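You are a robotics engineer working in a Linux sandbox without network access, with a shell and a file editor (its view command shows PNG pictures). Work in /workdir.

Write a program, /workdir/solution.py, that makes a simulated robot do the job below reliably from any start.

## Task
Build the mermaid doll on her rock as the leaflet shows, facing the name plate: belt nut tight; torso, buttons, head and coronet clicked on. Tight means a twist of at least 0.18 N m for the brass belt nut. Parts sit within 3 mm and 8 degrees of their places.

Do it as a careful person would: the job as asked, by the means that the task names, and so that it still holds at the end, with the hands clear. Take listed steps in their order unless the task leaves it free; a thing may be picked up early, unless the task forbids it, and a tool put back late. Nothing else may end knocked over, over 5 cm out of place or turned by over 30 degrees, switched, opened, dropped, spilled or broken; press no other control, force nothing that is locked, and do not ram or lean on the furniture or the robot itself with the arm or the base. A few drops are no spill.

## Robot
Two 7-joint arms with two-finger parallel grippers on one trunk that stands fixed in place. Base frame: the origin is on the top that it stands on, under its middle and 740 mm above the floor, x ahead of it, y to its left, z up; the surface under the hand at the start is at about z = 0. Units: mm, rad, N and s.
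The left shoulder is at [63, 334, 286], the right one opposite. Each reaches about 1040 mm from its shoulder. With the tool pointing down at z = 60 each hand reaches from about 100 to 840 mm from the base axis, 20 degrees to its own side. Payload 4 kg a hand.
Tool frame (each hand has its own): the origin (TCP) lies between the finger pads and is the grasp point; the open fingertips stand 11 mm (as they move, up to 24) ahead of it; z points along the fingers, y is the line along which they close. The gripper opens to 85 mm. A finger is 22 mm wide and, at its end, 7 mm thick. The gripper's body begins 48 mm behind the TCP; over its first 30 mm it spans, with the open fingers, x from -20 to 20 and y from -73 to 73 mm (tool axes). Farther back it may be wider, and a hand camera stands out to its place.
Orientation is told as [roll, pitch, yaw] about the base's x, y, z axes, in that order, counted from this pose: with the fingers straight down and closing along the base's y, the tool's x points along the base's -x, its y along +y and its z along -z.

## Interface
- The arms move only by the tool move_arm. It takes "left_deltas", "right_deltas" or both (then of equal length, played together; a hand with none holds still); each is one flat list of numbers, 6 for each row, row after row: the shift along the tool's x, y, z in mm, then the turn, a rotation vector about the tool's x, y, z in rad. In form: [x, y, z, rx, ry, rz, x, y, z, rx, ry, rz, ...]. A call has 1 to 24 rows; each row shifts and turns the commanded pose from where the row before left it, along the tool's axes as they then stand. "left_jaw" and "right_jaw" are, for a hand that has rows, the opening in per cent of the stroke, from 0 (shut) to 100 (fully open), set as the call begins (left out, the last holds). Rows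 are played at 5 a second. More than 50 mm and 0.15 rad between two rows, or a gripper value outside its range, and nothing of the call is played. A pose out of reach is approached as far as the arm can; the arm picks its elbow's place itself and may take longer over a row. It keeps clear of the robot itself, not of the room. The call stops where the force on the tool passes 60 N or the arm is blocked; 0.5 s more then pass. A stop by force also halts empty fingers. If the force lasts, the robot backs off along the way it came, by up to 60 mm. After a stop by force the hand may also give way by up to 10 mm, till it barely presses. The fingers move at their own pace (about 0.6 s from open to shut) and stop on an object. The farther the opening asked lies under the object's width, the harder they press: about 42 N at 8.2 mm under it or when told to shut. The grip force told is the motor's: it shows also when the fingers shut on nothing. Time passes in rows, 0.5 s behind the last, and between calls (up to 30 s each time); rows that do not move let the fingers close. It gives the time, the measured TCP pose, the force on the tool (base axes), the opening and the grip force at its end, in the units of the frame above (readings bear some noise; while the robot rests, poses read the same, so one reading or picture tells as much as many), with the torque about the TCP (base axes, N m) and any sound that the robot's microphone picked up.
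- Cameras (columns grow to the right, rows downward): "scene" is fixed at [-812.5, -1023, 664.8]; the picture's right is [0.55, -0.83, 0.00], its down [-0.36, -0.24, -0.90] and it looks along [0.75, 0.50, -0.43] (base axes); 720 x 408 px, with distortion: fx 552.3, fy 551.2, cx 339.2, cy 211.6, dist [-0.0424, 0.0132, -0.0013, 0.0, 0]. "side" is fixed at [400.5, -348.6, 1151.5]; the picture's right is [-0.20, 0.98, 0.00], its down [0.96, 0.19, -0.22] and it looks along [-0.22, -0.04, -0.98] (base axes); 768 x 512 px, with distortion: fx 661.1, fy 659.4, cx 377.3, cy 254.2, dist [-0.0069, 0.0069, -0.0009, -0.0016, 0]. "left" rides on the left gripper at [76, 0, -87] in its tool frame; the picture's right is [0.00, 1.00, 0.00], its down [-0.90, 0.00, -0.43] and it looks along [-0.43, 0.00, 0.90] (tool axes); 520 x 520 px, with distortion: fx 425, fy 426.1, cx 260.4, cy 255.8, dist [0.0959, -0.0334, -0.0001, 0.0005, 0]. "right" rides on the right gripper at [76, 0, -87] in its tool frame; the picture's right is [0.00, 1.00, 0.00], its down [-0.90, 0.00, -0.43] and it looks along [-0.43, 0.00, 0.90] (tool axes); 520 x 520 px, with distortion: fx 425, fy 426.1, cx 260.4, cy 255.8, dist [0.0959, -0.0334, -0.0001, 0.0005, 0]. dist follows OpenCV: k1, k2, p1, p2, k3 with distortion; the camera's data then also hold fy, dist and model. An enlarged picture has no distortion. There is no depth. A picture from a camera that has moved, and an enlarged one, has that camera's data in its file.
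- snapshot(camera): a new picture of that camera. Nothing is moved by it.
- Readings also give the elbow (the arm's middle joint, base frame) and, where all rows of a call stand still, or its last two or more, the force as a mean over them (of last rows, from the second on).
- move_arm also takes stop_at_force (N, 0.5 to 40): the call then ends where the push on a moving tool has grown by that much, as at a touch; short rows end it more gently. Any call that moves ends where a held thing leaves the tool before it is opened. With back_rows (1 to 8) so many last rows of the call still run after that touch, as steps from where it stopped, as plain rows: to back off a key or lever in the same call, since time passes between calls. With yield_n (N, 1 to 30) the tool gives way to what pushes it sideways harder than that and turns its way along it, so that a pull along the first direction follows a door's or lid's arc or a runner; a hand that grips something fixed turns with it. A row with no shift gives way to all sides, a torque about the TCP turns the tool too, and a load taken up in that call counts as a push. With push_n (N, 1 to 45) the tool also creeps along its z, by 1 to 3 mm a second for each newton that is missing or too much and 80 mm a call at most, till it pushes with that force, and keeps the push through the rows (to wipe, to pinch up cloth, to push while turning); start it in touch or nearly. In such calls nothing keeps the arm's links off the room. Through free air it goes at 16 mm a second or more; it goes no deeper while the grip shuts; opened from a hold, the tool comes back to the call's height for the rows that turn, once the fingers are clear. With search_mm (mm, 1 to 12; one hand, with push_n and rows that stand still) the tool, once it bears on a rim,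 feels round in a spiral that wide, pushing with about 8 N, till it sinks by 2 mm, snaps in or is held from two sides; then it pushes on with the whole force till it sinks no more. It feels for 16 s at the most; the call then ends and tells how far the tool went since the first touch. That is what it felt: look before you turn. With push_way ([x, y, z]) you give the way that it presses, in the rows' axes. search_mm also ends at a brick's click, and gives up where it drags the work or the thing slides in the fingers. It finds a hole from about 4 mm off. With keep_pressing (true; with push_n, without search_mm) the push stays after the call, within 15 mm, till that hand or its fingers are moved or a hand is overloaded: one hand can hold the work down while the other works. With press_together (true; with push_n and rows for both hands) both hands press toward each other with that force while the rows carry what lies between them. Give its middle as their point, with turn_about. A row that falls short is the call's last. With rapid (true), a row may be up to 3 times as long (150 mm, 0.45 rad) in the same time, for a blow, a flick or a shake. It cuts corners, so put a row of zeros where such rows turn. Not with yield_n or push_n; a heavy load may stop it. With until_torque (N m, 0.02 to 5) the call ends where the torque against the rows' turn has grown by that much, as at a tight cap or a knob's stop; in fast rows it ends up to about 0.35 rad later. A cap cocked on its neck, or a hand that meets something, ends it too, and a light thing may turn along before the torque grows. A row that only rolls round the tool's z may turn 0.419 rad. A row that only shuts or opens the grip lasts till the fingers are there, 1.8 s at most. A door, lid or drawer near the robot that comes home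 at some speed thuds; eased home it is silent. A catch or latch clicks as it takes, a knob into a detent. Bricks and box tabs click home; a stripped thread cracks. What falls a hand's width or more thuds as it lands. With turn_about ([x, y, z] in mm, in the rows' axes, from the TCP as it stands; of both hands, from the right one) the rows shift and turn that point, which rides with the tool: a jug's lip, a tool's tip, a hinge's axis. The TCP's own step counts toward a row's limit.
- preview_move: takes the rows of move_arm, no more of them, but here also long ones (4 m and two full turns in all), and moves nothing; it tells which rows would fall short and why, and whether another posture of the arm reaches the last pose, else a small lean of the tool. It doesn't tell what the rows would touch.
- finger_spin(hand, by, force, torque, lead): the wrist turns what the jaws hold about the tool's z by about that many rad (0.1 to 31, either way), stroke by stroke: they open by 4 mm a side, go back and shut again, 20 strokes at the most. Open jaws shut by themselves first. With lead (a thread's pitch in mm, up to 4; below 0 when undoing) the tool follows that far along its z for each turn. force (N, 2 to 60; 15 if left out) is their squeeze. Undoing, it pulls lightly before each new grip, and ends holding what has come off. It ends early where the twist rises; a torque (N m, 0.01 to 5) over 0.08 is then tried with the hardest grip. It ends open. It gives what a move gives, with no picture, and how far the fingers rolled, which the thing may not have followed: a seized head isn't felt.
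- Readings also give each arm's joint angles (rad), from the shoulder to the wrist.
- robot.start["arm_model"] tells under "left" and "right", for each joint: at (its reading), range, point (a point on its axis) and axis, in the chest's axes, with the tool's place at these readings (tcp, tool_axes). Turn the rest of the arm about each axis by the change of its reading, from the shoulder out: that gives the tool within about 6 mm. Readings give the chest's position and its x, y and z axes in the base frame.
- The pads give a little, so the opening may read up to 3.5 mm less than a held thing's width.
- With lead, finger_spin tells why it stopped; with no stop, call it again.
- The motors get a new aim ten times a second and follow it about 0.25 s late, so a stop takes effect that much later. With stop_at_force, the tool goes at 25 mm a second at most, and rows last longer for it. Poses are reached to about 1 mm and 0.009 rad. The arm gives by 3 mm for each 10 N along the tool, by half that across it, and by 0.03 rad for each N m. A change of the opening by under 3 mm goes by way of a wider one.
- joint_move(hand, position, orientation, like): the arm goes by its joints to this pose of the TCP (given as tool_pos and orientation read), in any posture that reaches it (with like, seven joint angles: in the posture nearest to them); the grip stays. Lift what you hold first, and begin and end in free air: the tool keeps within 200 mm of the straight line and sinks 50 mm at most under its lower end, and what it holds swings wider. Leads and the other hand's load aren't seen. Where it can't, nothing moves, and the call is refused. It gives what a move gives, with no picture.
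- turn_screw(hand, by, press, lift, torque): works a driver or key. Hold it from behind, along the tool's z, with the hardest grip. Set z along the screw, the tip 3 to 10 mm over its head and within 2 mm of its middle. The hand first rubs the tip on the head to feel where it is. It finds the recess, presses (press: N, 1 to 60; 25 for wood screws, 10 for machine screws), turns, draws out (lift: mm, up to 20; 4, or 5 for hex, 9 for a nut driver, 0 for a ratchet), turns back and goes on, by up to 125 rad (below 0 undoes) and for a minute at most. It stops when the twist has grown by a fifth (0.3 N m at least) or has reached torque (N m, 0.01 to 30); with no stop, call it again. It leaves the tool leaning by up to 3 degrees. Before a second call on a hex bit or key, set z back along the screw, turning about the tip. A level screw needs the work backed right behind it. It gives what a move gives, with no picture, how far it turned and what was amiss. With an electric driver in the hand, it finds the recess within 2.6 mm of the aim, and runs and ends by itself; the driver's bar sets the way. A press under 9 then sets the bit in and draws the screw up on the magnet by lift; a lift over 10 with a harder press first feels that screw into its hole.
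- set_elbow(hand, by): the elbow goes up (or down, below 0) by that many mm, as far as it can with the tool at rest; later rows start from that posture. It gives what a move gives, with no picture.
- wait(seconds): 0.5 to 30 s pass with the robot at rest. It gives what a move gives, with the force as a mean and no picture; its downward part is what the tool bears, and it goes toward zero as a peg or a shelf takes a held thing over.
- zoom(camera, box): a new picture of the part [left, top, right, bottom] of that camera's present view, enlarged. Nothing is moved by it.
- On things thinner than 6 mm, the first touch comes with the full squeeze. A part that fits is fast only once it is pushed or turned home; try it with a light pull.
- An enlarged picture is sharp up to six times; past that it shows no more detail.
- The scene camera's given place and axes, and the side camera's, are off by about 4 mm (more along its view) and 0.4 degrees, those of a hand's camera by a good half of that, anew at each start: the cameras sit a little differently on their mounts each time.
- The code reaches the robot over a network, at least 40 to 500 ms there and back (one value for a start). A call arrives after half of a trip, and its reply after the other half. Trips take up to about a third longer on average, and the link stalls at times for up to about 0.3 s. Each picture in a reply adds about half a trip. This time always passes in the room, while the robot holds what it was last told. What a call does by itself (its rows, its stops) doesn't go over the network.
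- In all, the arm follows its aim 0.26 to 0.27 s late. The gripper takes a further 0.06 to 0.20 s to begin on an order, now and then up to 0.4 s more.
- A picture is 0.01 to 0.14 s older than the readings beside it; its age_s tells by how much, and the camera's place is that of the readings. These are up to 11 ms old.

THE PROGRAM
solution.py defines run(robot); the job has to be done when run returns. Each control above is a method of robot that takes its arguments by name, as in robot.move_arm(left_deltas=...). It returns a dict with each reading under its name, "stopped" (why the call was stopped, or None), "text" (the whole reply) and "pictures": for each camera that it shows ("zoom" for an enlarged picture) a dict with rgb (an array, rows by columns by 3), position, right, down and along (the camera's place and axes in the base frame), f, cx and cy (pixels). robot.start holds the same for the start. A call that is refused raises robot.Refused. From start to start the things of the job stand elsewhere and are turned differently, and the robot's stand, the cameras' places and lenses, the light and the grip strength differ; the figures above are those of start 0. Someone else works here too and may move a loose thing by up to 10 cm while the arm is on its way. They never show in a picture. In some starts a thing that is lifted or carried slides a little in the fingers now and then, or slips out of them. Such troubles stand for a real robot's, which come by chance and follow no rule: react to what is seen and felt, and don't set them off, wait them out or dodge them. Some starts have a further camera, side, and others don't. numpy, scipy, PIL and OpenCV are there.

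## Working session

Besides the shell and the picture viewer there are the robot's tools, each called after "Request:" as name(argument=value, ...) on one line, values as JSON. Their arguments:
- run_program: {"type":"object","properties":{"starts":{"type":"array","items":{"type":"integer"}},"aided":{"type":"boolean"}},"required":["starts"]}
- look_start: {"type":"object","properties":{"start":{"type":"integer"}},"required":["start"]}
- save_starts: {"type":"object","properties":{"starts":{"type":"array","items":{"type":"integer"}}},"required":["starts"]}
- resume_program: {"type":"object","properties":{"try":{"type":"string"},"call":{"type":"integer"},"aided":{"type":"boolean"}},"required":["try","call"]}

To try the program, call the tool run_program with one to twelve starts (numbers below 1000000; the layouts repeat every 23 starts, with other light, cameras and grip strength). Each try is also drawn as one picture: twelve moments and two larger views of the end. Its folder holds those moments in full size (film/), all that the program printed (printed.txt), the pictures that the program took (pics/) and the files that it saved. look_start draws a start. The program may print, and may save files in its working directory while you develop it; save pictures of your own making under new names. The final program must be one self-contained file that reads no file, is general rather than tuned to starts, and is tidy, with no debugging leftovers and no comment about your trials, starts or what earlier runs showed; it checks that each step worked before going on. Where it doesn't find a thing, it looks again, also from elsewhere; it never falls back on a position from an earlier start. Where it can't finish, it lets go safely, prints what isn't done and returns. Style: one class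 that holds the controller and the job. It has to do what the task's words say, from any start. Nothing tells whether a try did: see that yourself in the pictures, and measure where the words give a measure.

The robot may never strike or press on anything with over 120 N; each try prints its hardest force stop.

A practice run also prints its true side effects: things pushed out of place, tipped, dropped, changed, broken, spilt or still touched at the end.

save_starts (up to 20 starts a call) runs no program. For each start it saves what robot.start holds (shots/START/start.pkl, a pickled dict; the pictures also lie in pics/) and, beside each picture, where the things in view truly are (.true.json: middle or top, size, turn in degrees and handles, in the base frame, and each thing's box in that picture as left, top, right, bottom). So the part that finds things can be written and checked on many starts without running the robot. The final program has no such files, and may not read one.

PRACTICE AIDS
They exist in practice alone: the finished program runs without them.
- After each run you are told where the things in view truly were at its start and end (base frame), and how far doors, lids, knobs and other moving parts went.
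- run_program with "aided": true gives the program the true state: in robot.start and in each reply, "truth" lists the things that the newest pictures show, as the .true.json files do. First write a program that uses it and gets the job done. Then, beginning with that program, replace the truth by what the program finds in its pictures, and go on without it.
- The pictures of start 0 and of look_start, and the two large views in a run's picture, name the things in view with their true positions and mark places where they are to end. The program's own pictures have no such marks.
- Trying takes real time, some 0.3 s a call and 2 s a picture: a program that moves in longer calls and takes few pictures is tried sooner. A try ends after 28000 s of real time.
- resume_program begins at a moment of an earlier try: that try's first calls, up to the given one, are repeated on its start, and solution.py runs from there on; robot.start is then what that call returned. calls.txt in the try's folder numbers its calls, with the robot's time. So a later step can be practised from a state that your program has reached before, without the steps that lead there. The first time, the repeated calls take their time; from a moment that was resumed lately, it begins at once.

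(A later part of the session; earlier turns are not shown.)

```bash
cd /workdir && cat src/60_find.py
```

```text
    # ------------------------------------------------------------------ finding things

    def turns(self, name, step):
        period = PARTS[name].period if name in PARTS else 180 if name == "boulder" else 360
        return range(0, period or 1, step)

    def rests(self, name):
        """The poses in which a part can lie on a level surface."""
        cloud, period = self.clouds[name], 0 if name == "head" else PARTS[name].period
        centre = cloud.mean(0) * [bool(period), bool(period), 1]
        points = np.vstack([piece["points"] for piece in self.shapes[name] if piece["colour"] not in FACE])
        hull = ConvexHull(points - centre)
        rim, found = hull.points[hull.vertices], [] if name in HANGING else [np.eye(4)]
        rocking = np.array([self.frame(yaw=turn, pitch=5)[:3, 2] for turn in range(0, 360, 45)])
        for *down, offset in sorted(hull.equations.tolist(), key=lambda plane: -plane[3]):
            spin = 90 - np.degrees(np.arctan2(down[1], down[0]))
            lie = self.frame(roll=-np.degrees(np.arccos(np.clip(-down[2], -1, 1)))) @ self.frame(yaw=spin)
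            if (self.carry(lie, rim) @ rocking.T).min(0).max() < offset + 0.12:
                lie = lie @ self.frame(yaw=self.wrap(spin, period or 1e-3) - spin)
                if all(max((other @ turn)[2, :3] @ lie[2, :3] for turn in self.spins(name)) < 0.9 for other in found):
                    found.append(self.shifted(lie, -self.carry(lie, centre) - UP * offset))
        return found

    def guesses(self, name, point, rest):
        """A thing at a point, lying in one way, at each turn."""
        turns = self.turns(name, 12) if abs(rest[2, 2]) > 0.99 else range(0, 360, 12)
        return [self.frame(*point, turn) @ rest for turn in turns]

    def level(self, point):
        """The height of the rock's top, the tray or the table under a point."""
        rock, tray = (np.abs(self.carry(np.linalg.inv(self.poses[name]), point)[:2] - middle) / size
                      if name in self.poses else np.full(2, np.inf)
                      for name, middle, size in (("rock", 0, (101, 77)), ("tray", -5, (103, 123))))
        return 28.0 if np.hypot(*rock) < 1 else 8.0 if tray.max() < 1 else 0.0

    def along_sight(self, view, point, rise):
        """The shift by which a point gets higher and yet stays where it is in a view."""
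        way = view["pose"][:3, 3] - point
        return way * rise / way[2]

    def spot(self, view, name, rests=None):
        """Guesses, the best first, of where a thing stands, or lies in one of these ways, in a picture from above."""
        under = self.on_level(view, view["centre"] - [0, 30], 0)
        guesses = [guess for rest in rests or [np.eye(4)] for guess in self.guesses(name, under, rest)]
        known, found = self.company(view, *(("rock", "tray") if rests else ())), []
        for match in self.matches(view, self.shapes[name], guesses, np.inf, 10 if rests else 5, (), 20 * bool(rests)):
            place = self.middle(name, match.pose)
            pixels = self.project(view, self.carry(match.pose, self.clouds[name][::7]))
            shown = ((pixels > 0) & (pixels < PICTURE)).all(1) & (self.first_hits(view, pixels, view["hand"])[1] < 0)
            taken = self.first_hits(view, self.project(view, place[None]), known)[1][0] >= 0
            far = self.room is not None and np.linalg.norm(place - self.room[:3, 3]) > 560
            if match.score > 0.15 and shown.mean() > 0.8 and self.room_gap(place[None]) > -20 and not (taken or far):
                found.append(match.pose)
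        return found[:3]

    def faced(self, view, pose, span, otherwise):
        """A head's pose, turned on its axis by up to span so that its face lies where it is seen, if it is seen."""
        face, skull = ([piece for piece in self.shapes["head"] if (piece["colour"] in FACE) == kind]
                       for kind in (True, False))
        others = self.company(view, "head") + [(skull, pose)]
        match = self.best(self.fit([view], face, pose @ self.frame(yaw=turn), (0.2, 0.2, 0.2, 0, 0, 8), 2, others)
                          for turn in range(-span, span + 1, 12))
        turn = self.yaw_of(np.linalg.inv(pose) @ match.pose)
        return pose @ self.frame(yaw=turn) if match.score > SEEN else otherwise

    def examine(self, hand, name, guess, doubt, turns):
        """Measure a thing that is within doubt (mm) of a guess, turned by about one of the turns."""
        view = self.close_up(hand, self.carry(guess, self.clouds[name]), doubt + 5)
        shape, others = self.shapes[name], self.company(view, name)
        starts = [match.pose for match in self.matches(view, shape, [self.turned(guess, turn) for turn in turns],
                                                       doubt, 3, others)] if doubt > 4 else []
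        lean = 3 if guess[2, 3] > 50 or self.lean_of(guess) > 1 else 0
        spread = (3, 3, 0.2 * lean, lean, lean, 6 if len(self.turns(name, 1)) > 1 or self.is_tipped(guess) else 0)
        reach = max(3, np.ptp(self.clouds[name], axis=0).max() / 20)
        near, *rest = (self.fit([view], shape, start, spread, reach, others, self.frame(*self.middle(name, start)))
                       for start in [guess] + starts)
        match = self.best([near] + [other for other in rest if other.score > near.score + 0.03])
        if name == "head" and name in self.missing and doubt > 4 and not self.is_tipped(guess):
            match = match._replace(pose=self.faced(view, match.pose, 180, self.turned(match.pose, 140)))
        return match, view

    def recognise_lying(self, hand, view, name):
        """Find a part that may have fallen, from above and then from the side as well."""
        shape, rests, found = self.shapes[name], self.rests(name), []
        for guess in self.spot(view, name, rests):
            point = self.middle(name, guess)
            level = next(level for level in (28, 8, 0)
                         if level <= self.level(point + self.along_sight(view, point, level)))
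            shift = self.along_sight(view, point, level)
            top = self.close_up(hand, self.carry(guess, self.clouds[name]) + shift, 20)
            others = self.company(top)
            for rest in rests:
                starts = self.guesses(name, np.r_[(point + shift)[:2], level], rest)
                found += [(self.fit([top], shape, start.pose, (3, 3, 1, 6, 6, 6), 3, others,
                                    self.frame(*self.middle(name, start.pose))), top)
                          for start in self.matches(top, shape, starts, 25, 2, others)]
        found.sort(key=lambda each: -each[0].score)
        if not found or found[0][0].score < 0.8 * SEEN:
            return
        first, top = found[0]
        self.go_and_see(hand, self.middle(name, first.pose), 230, (15, 0, 28, -12), name)
        views = [top, self.close_up(hand, self.carry(first.pose, self.clouds[name]), 20)]
        others = self.company(views[1])
        starts = [self.shifted(match.pose, self.along_sight(top, self.middle(name, match.pose), rise))
                  for match in [match for match, seen in found if seen is top][:6] for rise in (0, 9)]
        match = self.best(self.fit(views, shape, start, (4, 4, 4, 7, 7, 7), 4, others,
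                                   self.frame(*self.middle(name, start))) for start in starts)
        if match.score > SEEN:
            place, level = match.pose[:3, 3], self.level(match.pose[:3, 3])
            stands = not self.is_tipped(match.pose) and abs(place[2] - level) < 4
            self.poses[name] = self.frame(*place[:2], level, self.yaw_of(match.pose)) if stands else match.pose

    def recognise_rock(self, hand, view):
        """Find the rock by its outline, and tell its front from its back by the pins and what stands on it."""
        before = self.missing.get("rock", np.eye(4))
        doll = {name: self.missing[name] for name in self.mounted}
        shape = self.merged(before, dict(doll, rock=before))
        for guess in self.spot(view, "boulder"):
            rough, close = self.examine(hand, "boulder", guess, 20, (-8, -4, 0, 4, 8))
            match = self.best(self.fit([close], shape, self.turned(rough.pose, back + turn), (3, 3, 0, 0, 0, 3), 5,
                                       self.company(close)) for back in (0, 180) for turn in (-5, 0, 5))
            if match.score > SEEN:
                self.poses["rock"] = match.pose
                self.poses.update({name: match.pose @ np.linalg.inv(before) @ pose for name, pose in doll.items()})
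                return

    def recognise_tray(self, hand, view):
        """Find the tray by its outline and what is still on it, and with it those parts."""
        names = [name for name in ON_TRAY if name not in self.taken]
        layout = {name: self.frame(*ON_TRAY[name]) for name in names}
        shape = self.merged(np.eye(4), dict(layout, tray=np.eye(4)))
        middle = self.frame(*self.middle("tray", np.eye(4))[:2])
        for guess in self.spot(view, "tray"):
            rough, close = self.examine(hand, "tray", guess, 20, (-8, -4, 0, 4, 8))
            starts = [rough.pose @ middle @ self.frame(yaw=turn) @ np.linalg.inv(middle) for turn in (0, 90, 180, 270)]
            match = self.best(self.fit([close], shape, start, (3, 3, 0, 0, 0, 2), 6) for start in starts)
            if match.score > 0.6 * SEEN:
                self.poses["tray"] = match.pose
                if np.linalg.norm(match.pose - self.missing.get("tray", 0)) > 5:
                    self.poses.update({name: match.pose @ pose for name, pose in layout.items()})
                return

    def recognise(self, hand, view, name):
        if name == "rock":
            return self.recognise_rock(hand, view)
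        if name == "tray":
            return self.recognise_tray(hand, view)
        if name in HANGING and "tray" in self.poses:
            guesses, turns = [self.poses["tray"] @ self.frame(*ON_TRAY[name])], (0, -12, 12)
        else:
            guesses, turns = [] if name in self.missing else self.spot(view, name), self.turns(name, 12)
        for guess in guesses:
            match, _ = self.examine(hand, name, guess, 16, turns)
            if match.score > SEEN:
                self.poses[name] = match.pose
                return
        if name in self.missing:
            self.recognise_lying(hand, view, name)

    def stations(self, names):
        """Places to look down on: where these things were last seen, round the rock, and along the table."""
        for name in names:
            if name in self.missing and name not in self.poses:
                yield self.missing[name][:2, 3], 420
        if self.room is not None:
            for across, back in ((-260, 0), (210, 0), (-280, 140), (-280, -130), (-120, -160), (120, -160), (280, 80)):
                yield self.carry(self.room, [across, back, 0])[:2], 520
        for x, y in itertools.product((280, 400, 160), (20, -350, 350, -700, 700)):
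            yield (x, y), 520

    def search(self, *names):
        """Look down from one place after another until all these things are found."""
        for place, distance in self.stations(names):
            point = np.r_[place, 0]
            near = sorted(HANDS, key=lambda hand: np.linalg.norm(point - SHOULDER[hand]) + 200 * (hand != self.hand))
            hand = next((hand for hand in near if self.viewpoints(hand, point, distance, (-25, -10))), None)
            if hand is None:
                continue
            try:
                self.go_and_see(hand, point, distance, (-25, -10))
            except Setback:
                continue
            view = self.snapshot(hand)
            for name in names:
                if name not in self.poses:
                    self.recognise(hand, view, name)
            if all(name in self.poses for name in names):
                return
        raise Setback("not found: %s" % ", ".join(name for name in names if name not in self.poses))

    def lose(self, *names):
        self.missing.update({name: self.poses.pop(name) for name in names if name in self.poses})
        if "rock" not in names:
            self.mounted = [name for name in self.mounted if name not in names]

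    def calibrate(self, hand):
        """Find how a camera sits on its mount from four views of the rock, or of parts within the hand's reach."""
        for name in [name for name in ("rock", *PARTS) if name in self.poses]:
            point = self.middle(name, self.poses[name])
            stands = [pose for cost, _, pose in self.viewpoints(hand, point, 320, (0, -25)) if cost < 3]
            rolls = np.array([self.posture(hand, pose)[6] for pose in stands])
            if len(stands) > 12 and np.ptp(rolls) > 3.5:
                break
        else:
            return
        pose, views = self.poses[name], []
        group = {name: pose} if name == "rock" else {
            other: at for other, at in self.poses.items() if other in PARTS and np.linalg.norm(at - pose) < 150}
        shape = self.merged(pose, group)
        self.use(hand)
        for roll in np.linspace(rolls.min(), rolls.max(), 4):
            self.travel(hand, stands[np.abs(rolls - roll).argmin()], STROKE)
            views.append(self.close_up(hand, self.carry(pose, np.vstack([piece["points"] for piece in shape])), 12))
        mount = self.mount[hand]
        for reach, turns in ((14, (0,)), (5, (-5, 0, 5, 175, 180, 185) if name == "rock" else (0,)), (2, (0,))):
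            match = self.best(self.fit(views, shape, self.turned(pose, turn), (4, 4, 0, 0, 0, 3), reach,
                                       camera=(3, 3, 3, 0.2, 0.2, 0.2)) for turn in turns)
            pose, mount = match.pose, mount @ match.mount
            views = [dict(view, pose=view["pose"] @ match.mount) for view in views]
        if match.score < SEEN:
            self.lose(*group)
            raise Setback("the %s camera could not be calibrated" % hand)
        self.mount[hand] = mount
        if name == "rock":
            self.poses[name] = pose

    def survey(self):
        """Find the rock, the tray and the loose parts, and calibrate both cameras."""
        if "rock" not in self.poses:
            self.search("rock")
        first = self.hand
        self.calibrate(first)
        self.room = self.poses["rock"]
        self.search("tray", *(name for name in PARTS if name not in ON_TRAY))
        self.calibrate("right" if first == "left" else "left")
```

```bash
cd /workdir && cat src/70_job.py
```

```text
    # ------------------------------------------------------------------ taking a part

    def see_load(self, hand, free=False):
        """Measure how a part lies between the fingers; returns the view."""
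        name, held, width = self.load[hand]
        if self.has_slipped(hand):
            raise Setback("the %s has slipped out" % name)
        view = self.close_up(hand, self.carry(self.tool(hand) @ held, self.clouds[name]), 8)
        pose, others = view["tool"] @ held, self.company(view, name)
        axes = view["tool"] @ self.frame(z=self.fingertip(width) - 5)
        turn = bool(PARTS[name].period) or abs(held[2, 2]) < 0.8
        firm = (1, 0.5, 0.2, 1.5, 1.5, 4 * turn) if free else (0.4, 0.2, 0.1, 0.4, 0.7, turn)
        match, slid = (self.fit([view], self.shapes[name], pose, spread, reach, others, axes)
                       for spread, reach in ((firm, 2), ((2, 0.4, 3, 1, 6, 3 * turn), 7)))
        pose = slid.pose if slid.score > match.score + 0.07 else match.pose
        if name == "head":
            pose = self.faced(view, pose, 12, pose)
        self.load[hand] = Load(name, np.linalg.inv(view["tool"]) @ pose, width)
        self.aim[hand] = view["tool"]
        return view

    def grasp(self, name, choice, squeeze=STROKE):
        """Come down on a part, looking on the way, and shut the fingers to so far under its width."""
        _, hand, grip, width = choice
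        planned, pads = self.poses[name], self.frame(z=self.fingertip(width) - 4)
        tool = (planned if self.is_tipped(planned) else self.upright(planned)) @ grip
        self.use(hand)
        self.travel(hand, self.shifted(tool, UP * 70), width + 12)
        for height, doubt in ((14, 12), (0, 3)):
            turns = (0, -10, 10) if PARTS[name].period or self.is_tipped(planned) else (0,)
            match, view = self.examine(hand, name, self.poses[name], doubt, turns)
            if match.score < STILL_SEEN:
                self.lose(name, *["tray"] * (name in ON_TRAY and name not in self.taken))
                raise Setback("the %s is not where it was" % name)
            self.poses[name], self.aim[hand] = match.pose, view["tool"]
            if np.linalg.norm(self.carry(match.pose - planned, self.clouds[name]), axis=1).mean() > 7:
                raise Setback("the %s has moved" % name)
            change, place = match.pose @ np.linalg.inv(planned), (tool @ pads)[:3, 3]
            goal = self.turned(tool @ pads, self.yaw_of(change)) @ np.linalg.inv(pads)
            goal = self.shifted(goal, self.carry(change, place) - place + UP * height)
            level = self.shifted(goal, UP * max(view["tool"][2, 3] - goal[2, 3] - 8, 0))
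            if self.move(hand, level, goal, step=5 if height else 3, stop_at_force=7, rest=1)["stopped"]:
                self.failed.append((hand, tool))
                raise Setback("the fingers met something on their way to the %s" % name)
        self.jaws(hand, width - squeeze)
        if abs(self.opening(hand) + 0.5 - width) > 3.5:
            self.failed.append((hand, tool))
            raise Setback("the fingers did not shut on the %s" % name)
        held = np.linalg.inv(self.tool(hand)) @ self.poses[name]
        self.load[hand] = Load(name, self.shifted(held, [0, -(held @ grip)[1, 3], 0]), width)
        self.slipped = False
        self.taken.add(name)
        self.lose(name)
        self.see_load(hand, free=True)

    def lift(self, name, choice):
        self.grasp(name, choice)
        self.check(self.rise(choice.hand, 18, step=3, stop_at_force=12))
        self.check(self.rise(choice.hand, 55 - min(self.clouds[name][:, 2].min(), 0) / 2, step=20))

    def let_go(self, hand, rise, back=0):
        """Open the fingers a little, draw them back and then up; returns where the part was let go."""
        name, held, _ = self.load[hand]
        pose = self.tool(hand) @ held
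        self.jaws(hand, self.opening(hand) + 8)
        self.load[hand], self.poses[name] = None, pose
        away = self.aim[hand] @ self.frame(z=-back)
        self.check(self.move(hand, self.shifted(away, UP * (5 if back else 20)), self.shifted(away, UP * max(rise, 25)),
                             step=(6, 25)))
        return pose

    def leave(self, hand, back=0):
        """Let a part go on the table; unless it stands there, it will have to be looked for."""
        name = self.load[hand].name
        pose = self.let_go(hand, 70, back)
        if self.is_tipped(pose) or pose[2, 3] > 5:
            self.lose(name)
        else:
            self.poses[name] = self.frame(*pose[:2, 3], 0, self.yaw_of(pose))

    def set_down(self, hand):
        """Put the part that a hand holds on a free spot of the table."""
        self.see_load(hand)
        tool = self.choose_place(hand)
        self.travel(hand, self.shifted(tool, UP * 45))
        self.move(hand, self.shifted(tool, UP * 7), self.shifted(tool, -UP), step=(5, 1.2), stop_at_force=3)
        self.leave(hand, 40)

    def slide(self, name):
        """Shift a part that stands on the table, just clear of it, to where it is easier to take, if that can be."""
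        if self.is_tipped(self.poses[name]) or self.poses[name][2, 3] > 3:
            return False
        choice, place = self.choose_slide(name)
        if choice is None:
            return False
        shift, hand = place[:3, 3] - self.poses[name][:3, 3], choice.hand
        self.grasp(name, choice, 3)
        start = self.aim[hand]
        self.check(self.move(hand, self.shifted(start, UP * 3), self.shifted(start, shift + UP * 3), step=(2, 5),
                             stop_at_force=8))
        self.rise(hand, -3.5, step=1, stop_at_force=3)
        self.leave(hand)
        return True

    def move_out(self, name):
        """Take a part in any way and set it down on a free spot, as upright as can be, if it can be taken."""
        found = [(choice.cost + way[0], k, choice) for k, choice in enumerate(self.all_takes(name, STEEP, True))
                 for way in self.rightings(name, choice.grip, choice.width)[:1]]
        if found:
            self.lift(name, min(found)[2])
            self.set_down(self.hand)
        return bool(found)

    def make_room(self, name):
        """Slide the nearest loose part away from this one, if there is one that can be slid."""
        near = sorted((np.linalg.norm(pose[:2, 3] - self.poses[name][:2, 3]), other)
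                      for other, pose in self.poses.items() if other in PARTS and other not in (name, *self.mounted))
        return any(self.slide(other) for distance, other in near if distance < 110)

    def take(self, name):
        """Get a part into a hand, with a grip in which it can be fitted."""
        for turn in range(5):
            if name in ON_TRAY and name not in self.taken and "tray" not in self.poses:
                self.search("tray")
            if name not in self.poses:
                self.search(name)
            choice = self.choose(name, self.poses[name])
            if (choice is None or choice.cost > 36 and turn == 0) and self.slide(name):
                continue
            if choice:
                return self.lift(name, choice)
            if not (self.move_out(name) or self.make_room(name)):
                break
        raise Setback("there is no free grip on the %s" % name)

    # ------------------------------------------------------------------ fitting a part

    def see_doll(self, hand, *unsure):
        """Measure where the rock now stands with all that is on it; unsure parts don't count."""
        doll = {name: self.poses[name] for name in ("rock", *self.mounted)}
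        sure = {name: pose for name, pose in doll.items() if name not in unsure}
        points = np.vstack([self.carry(pose, self.clouds[name][::5]) for name, pose in doll.items()])
        view = self.close_up(hand, points, 3)
        rock, others = doll["rock"], self.company(view, *sure)
        match = self.fit([view], self.merged(rock, sure), rock, (2, 2, 0, 0, 0, 1), 4, others)
        if match.score < SEEN:
            self.lose(*doll)
            raise Setback("the rock is not where it was")
        self.poses.update({name: match.pose @ np.linalg.inv(rock) @ pose for name, pose in doll.items()})

    def peg_of(self, name):
        """The pieces of its host's shape that a part goes over."""
        part = PARTS[name]
        return [piece for piece in self.shapes[part.host] if piece["colour"] in ("brass", "wood")
                and np.linalg.norm(piece["middle"][:2] - part.place[:2]) < 3]

    def see_peg(self, hand, name):
        """Measure a part's host and then its peg alone."""
        part = PARTS[name]
        seat, host = self.seat(name), self.poses[part.host]
        view = self.close_up(hand, self.carry(seat, [[0, 0, max(part.peg - 45, -8)], [0, 0, part.peg]]), 38)
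        others = self.company(view, part.host)
        if part.host != "rock":
            host = self.fit([view], self.shapes[part.host], host, (0.7, 0.7, 0, 0, 0, 1), 2, others).pose
        peg = self.peg_of(name)
        rest = [piece for piece in self.shapes[part.host] if all(piece is not other for other in peg)]
        self.poses[part.host] = self.fit([view], peg, host, (0.6, 0.6, 0, 0, 0, 0), 2, others + [(rest, host)]).pose

    def sight_height(self, name, tool):
        """How far above its seat a held part must be for the camera to see the tip of its peg."""
        seat, peg = self.seat(name), PARTS[name].peg
        eye = self.carry(tool, CAMERA[:3, 3])
        for height in peg + np.arange(30, 110, 10):
            view = dict(pose=self.frame(*eye + UP * height), f=1.0, centre=np.zeros(2))
            view["pose"] = view["pose"] @ POINTING_DOWN
            view["inverse"] = np.linalg.inv(view["pose"])
            pixels = self.project(view, self.carry(seat, [[0, 0, peg + 8]]))
            if self.first_hits(view, pixels, [(self.shapes[name], self.shifted(seat, UP * height))])[1][0] < 0:
                return height
        return peg + 70

    def lower(self, hand, goal, peg):
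        """Look at a held part and bring it down to a goal until it touches; returns how far above it stays."""
        here = self.see_load(hand)["tool"]
        tool = goal @ np.linalg.inv(self.load[hand].pose)
        way = here[2, 3] - tool[2, 3]
        marks = [(way - 0.7, 1.5), (way - 7, 1.0), (peg - 30, 2.0), (6, 5.0)]
        marks = [(height, step) for k, (height, step) in enumerate(marks)
                 if 0 < height < min([way] + [mark[0] for mark in marks[:k]])] + [(-1, 1.5)]
        self.move(hand, *(self.shifted(tool, UP * height) for height, _ in marks), step=[step for _, step in marks],
                  stop_at_force=6)
        return self.tool(hand)[2, 3] - tool[2, 3]

    def insert(self, hand, goal, peg, enough):
        """Lower a part onto its peg; where it bears on the tip or a step, try again a little to one side."""
        centre, lowest, tries, free = np.zeros(3), peg, 0, self.force(hand)
        for _ in range(24):
            offset = centre + PECKS[tries] * (1 if lowest > peg - 3 else 0.7)
            left = self.lower(hand, self.shifted(goal, offset), peg)
            if left < enough or self.clicked:
                return
            tries += 1
            if left < lowest - 3:
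                centre, lowest, tries = offset, left, 0
            if tries == len(PECKS):
                break
            self.rise(hand, 2.5, step=2.5, rest=3)
            side = (self.force(hand) - free) * [1, 1, 0]
            if np.linalg.norm(side) > 1.3:
                centre, tries = offset + side * (0.7 / np.linalg.norm(side) + 0.15), 0
        raise Setback("the %s does not go down on its peg" % self.load[hand].name)

    def press(self, hand, name):
        """Press down, harder each time, until there is a click."""
        for force in (14, 24, 36):
            if not self.clicked:
                self.rise(hand, -force / 3 - 6, step=1.2, stop_at_force=force)
        if self.clicked:
            self.fast.add(name)

    def clear_height(self, name):
        """How far above its seat a held part is clear of its peg and of the doll round it."""
        seat, points = self.seat(name), self.obstacles()
        top = points[np.linalg.norm(points[:, :2] - seat[:2, 3], axis=1) < 60, 2].max()
        return max(top - seat[2, 3] - self.clouds[name][:, 2].min(), PARTS[name].peg) + 12

    def put(self, hand):
        """Bring the part that a hand holds down on its peg and let it go."""
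        name, held, width = self.load[hand]
        part, grip, seat = PARTS[name], np.linalg.inv(held), self.seat(name)
        points, now = self.around(name, seat), np.linalg.inv(self.aim[hand])
        cost, _, spin = min((self.ending(hand, name, spin @ grip, width, seat, points, 0)
                             + 1.2 * np.linalg.norm(self.untwist(now @ seat @ spin @ grip)[3:]), k, spin)
                            for k, spin in enumerate(self.spins(name)))
        if cost == np.inf:
            self.set_down(hand)
            raise Setback("the %s can't be fitted with this grip" % name)
        fall, tool, clear = self.fall(name, grip, width), seat @ spin @ grip, self.clear_height(name)
        self.use(hand)
        if self.lean_of(tool @ POINTING_DOWN) > 42:
            self.go_and_see(hand, self.carry(seat, UP * part.peg), 260, (0, -12, -25))
        else:
            self.travel(hand, self.shifted(tool, UP * max(self.sight_height(name, tool), clear + 3)))
        self.see_doll(hand)
        self.see_peg(hand, name)
        goal, self.clicked = self.seat(name) @ spin, False
        if self.lean_of(tool @ POINTING_DOWN) > 42:
            self.travel(hand, self.shifted(goal @ grip, UP * (clear + 20)))
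        self.check(self.move(hand, self.shifted(goal @ grip, UP * clear), step=18, rest=3))
        self.see_load(hand)
        tool = self.shifted(goal, UP * (part.peg + 3)) @ np.linalg.inv(self.load[hand].pose)
        way = self.aim[hand][2, 3] - tool[2, 3]
        self.check(self.move(hand, self.shifted(tool, UP * max(way - 4, 3)), self.shifted(tool, UP * 3), tool,
                             step=(3, 5, 1.5), stop_at_force=7, rest=3))
        if part.fixing == "thread":
            enough = 9
        elif part.peg > 20:
            enough = 4.5 + min(fall, 10)
        else:
            enough = max(part.peg - 5, 0.55 * part.peg)
        self.insert(hand, self.shifted(goal, UP * fall), part.peg - fall, enough)
        if part.fixing == "click":
            self.press(hand, name)
        self.mounted.append(name)
        self.let_go(hand, part.peg - fall + 25)

    # ------------------------------------------------------------------ checking a part and putting it right

    def inspect(self, name):
        """Measure a part on its peg: how far it stands above its seat and how far it is turned."""
        part, shape, hand = PARTS[name], self.shapes[name], self.hand
        top = int(np.clip(self.poses[name][2, 3] - self.seat(name)[2, 3], 0, part.peg))
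        self.go_and_see(hand, self.middle(name, self.seat(name)), 190 + 0.6 * part.peg, (0, 15, -12, -25))
        self.see_doll(hand, name)
        seat = self.seat(name)
        view = self.close_up(hand, np.vstack([self.carry(self.shifted(seat, UP * height), self.clouds[name])
                                              for height in (0, top)]), 10)
        others, spread = self.company(view, name), (0.5, 0.5, 3, 1.5, 1.5, 8 * bool(part.period))
        low = self.frame(*seat[:3, 3], self.yaw_of(self.poses[name]))
        match = self.fit([view], shape, low, spread, 4, others)
        if match.score < 1.6 * SEEN:
            turns = (0, -14, 14, -28, 28, -42, 42) if part.period else (0,)
            starts = [self.shifted(self.turned(low, turn), UP * height)
                      for height in range(0, top + 12, 6) for turn in turns[:3 if height else None]]
            other = self.best(self.fit([view], shape, start, spread, 4, others) for start in starts)
            match = other if other.score > match.score + 0.03 else match
        self.poses[name] = match.pose
        if match.score < STILL_SEEN:
            self.lose(name)
            raise Setback("the %s is not on its peg" % name)
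        height = match.pose[2, 3] - seat[2, 3]
        if height < SEATED:
            self.poses[name] = self.fit([view], shape, self.frame(*seat[:3, 3], self.yaw_of(match.pose)),
                                        (0.4, 0.4, 0, 0, 0, spread[5]), 2, others).pose
        if name == "head":
            self.poses[name] = self.faced(view, self.poses[name], 24, self.poses[name])
        return height, self.wrap(self.yaw_of(self.poses[name]) - self.yaw_of(seat), part.period) if part.period else 0

    def push_down(self, name):
        """Push a part home with a fingertip on either side of its peg."""
        part, cloud, seat = PARTS[name], self.clouds[name], self.seat(name)
        opening = 0 if part.fixing else 21 if name == "necklace" else 13
        out = np.hypot(cloud[:, 0], cloud[:, 1])
        top = cloud[(out >= opening / 2) & (out < opening / 2 + 9), 2].max()
        high = self.frame(*seat[:2, 3], self.poses[name][2, 3], self.yaw_of(self.poses[name]))
        low = self.shifted(high, UP * (seat[2, 3] - high[2, 3]))
        hand, tip = self.choose_poke(name, (0, 0, top), opening, [high, low])
        over = self.shifted(low @ tip, UP * (max(part.peg, cloud[:, 2].max()) - top + 25))
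        self.use(hand)
        self.travel(hand, over, opening)
        self.clicked = False
        self.move(hand, self.shifted(high @ tip, UP * 6), self.shifted(low @ tip, UP * 6),
                  self.shifted(low @ tip, UP * -4), step=(5, 3, 1.5), stop_at_force=8)
        if part.fixing == "click":
            self.press(hand, name)
        self.rise(hand, 10, step=5)
        self.check(self.move(hand, over, step=20))

    def turn_part(self, name, turn):
        """Grip a part on its peg and turn it, as far as it goes easily."""
        choice = self.choose(name, self.poses[name])
        if choice is None:
            raise Setback("there is no free grip on the %s" % name)
        hand, goal = choice.hand, self.turned(self.poses[name], turn)
        self.grasp(name, choice, 4)
        grip = np.linalg.inv(self.load[hand].pose)
        pose = self.aim[hand] @ self.load[hand].pose
        turn = self.wrap(self.yaw_of(goal) - self.yaw_of(pose))
        arc = [self.turned(pose, step) @ grip for step in np.linspace(0, turn, 5 + int(abs(turn) / 3))[1:]]
        self.move(hand, *arc, until_torque=0.15, rest=2)
        self.mounted.append(name)
        self.let_go(hand, PARTS[name].peg + 25)

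    def turn_fin(self, turn):
        """Nudge the fin round the rod by this turn, with shut fingers between its lobes."""
        pose, seat = self.poses["fin"], self.seat("fin")
        hand, tip = self.choose_poke("fin", (0, -66, 3), 0, [pose, seat], clear=2.5)
        for slack in np.sign(turn) * np.arange(0, 25, 0.5):
            x, y, z = self.carry(np.linalg.inv(self.frame(yaw=slack) @ tip), self.clouds["fin"]).T
            if ((np.abs(x) < 11.3) & (np.abs(y) < 7.3) & (z < self.fingertip(0))).any():
                break
        self.use(hand)
        self.travel(hand, self.shifted(pose @ tip, UP * 45), 0)
        self.check(self.move(hand, pose @ tip, step=4, stop_at_force=6, rest=1))
        arc = [self.turned(pose, step) @ tip for step in np.linspace(0, turn + slack, 6)[1:]]
        self.move(hand, *arc, step=1.5, stop_at_force=6, rest=2)
        self.poses["fin"] = self.turned(pose, turn)
        self.check(self.move(hand, seat @ tip, self.shifted(seat @ tip, UP * 45), step=(3, 10)))

    def tighten(self):
        """Spin the nut down its thread until the twist rises."""
        seat = self.seat("nut")
        hand, tip = self.choose_poke("nut", (0, 0, 5), PARTS["nut"].grips[0].width + 8, [seat], tilts=(0,))
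        self.use(hand)
        self.travel(hand, self.shifted(seat @ tip, UP * 50), PARTS["nut"].grips[0].width + 8)
        for _ in range(4):
            self.check(self.move(hand, seat @ tip, step=4, stop_at_force=7, rest=2))
            reply = self.call("finger_spin", hand=hand, by=20, force=20, torque=NUT_TORQUE, lead=1)
            self.aim[hand] = self.tool(hand)
            tip = self.turned(tip, self.yaw_of(self.aim[hand] @ np.linalg.inv(seat @ tip)))
            if "twist" in (reply["stopped"] or ""):
                self.fast.add("nut")
                break
        self.check(self.rise(hand, 50, step=10))

    def add(self, name):
        """Take a part, fit it, check it and put right what is amiss."""
        part = PARTS[name]
        if "rock" not in self.poses:
            self.search("rock")
        for mending in range(6):
            if name not in self.mounted:
                if not self.load[self.hand]:
                    self.take(name)
                self.put(self.hand)
            height, turn = self.inspect(name)
            if part.fixing == "thread" and height < 10 and (name not in self.fast or height > SEATED):
                self.tighten()
            elif height > SEATED or part.fixing and name not in self.fast and mending < 2:
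                self.push_down(name)
            elif abs(turn) < (7 if mending > 2 else 3.5 if name == "fin" else 4.5):
                self.fitted.append(name)
                return
            elif name == "fin":
                self.turn_fin(-turn)
            else:
                self.turn_part(name, -turn)
        raise Setback("the %s does not sit right" % name)

    # ------------------------------------------------------------------ the job

    def note_fall(self, hand):
        """Note where a part that has left the fingers may be: on its peg, or somewhere under the hand."""
        name, held, _ = self.load[hand]
        pose, self.load[hand] = self.tool(hand) @ held, None
        if PARTS[name].host in self.poses and np.linalg.norm((pose - self.seat(name))[:2, 3]) < 6:
            self.poses[name] = pose
            self.mounted.append(name)
        else:
            self.missing[name] = pose

    def recover(self):
        """After a setback, note a part that has left the fingers and draw the hand up into free air."""
        hand = self.hand
        if self.has_slipped(hand):
            self.note_fall(hand)
        if not self.load[hand]:
            self.jaws(hand, self.opening(hand) + 9)
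        here = self.aim[hand] = self.tool(hand)
        if here[2, 3] < 80 or not self.is_free(hand, [here], self.opening(hand), self.obstacles(), 25):
            self.rise(hand, 60, step=5, stop_at_force=15, rest=2)

    def attempt(self, step, *arguments):
        """Try a step several times; returns whether it was done."""
        for _ in range(10):
            try:
                step(*arguments)
                return True
            except (Setback, self.robot.Refused) as setback:
                print("Setback: %s." % setback)
                self.recover()
        return False

    def finish(self):
        """Set down what is still held and fold both arms away."""
        if self.load[self.hand]:
            self.set_down(self.hand)
        for hand in sorted(HANDS, key=lambda hand: hand != self.hand):
            self.park(hand)

    def build(self):
        if self.attempt(self.survey):
            for name in PARTS:
                if not self.attempt(self.add, name):
                    break
        self.attempt(self.finish)
        left = [name for name in PARTS if name not in self.fitted]
        print("Not done: %s." % ", ".join(left) if left else "The mermaid is built.")


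def run(robot):
    MermaidBuilder(robot).build()
```

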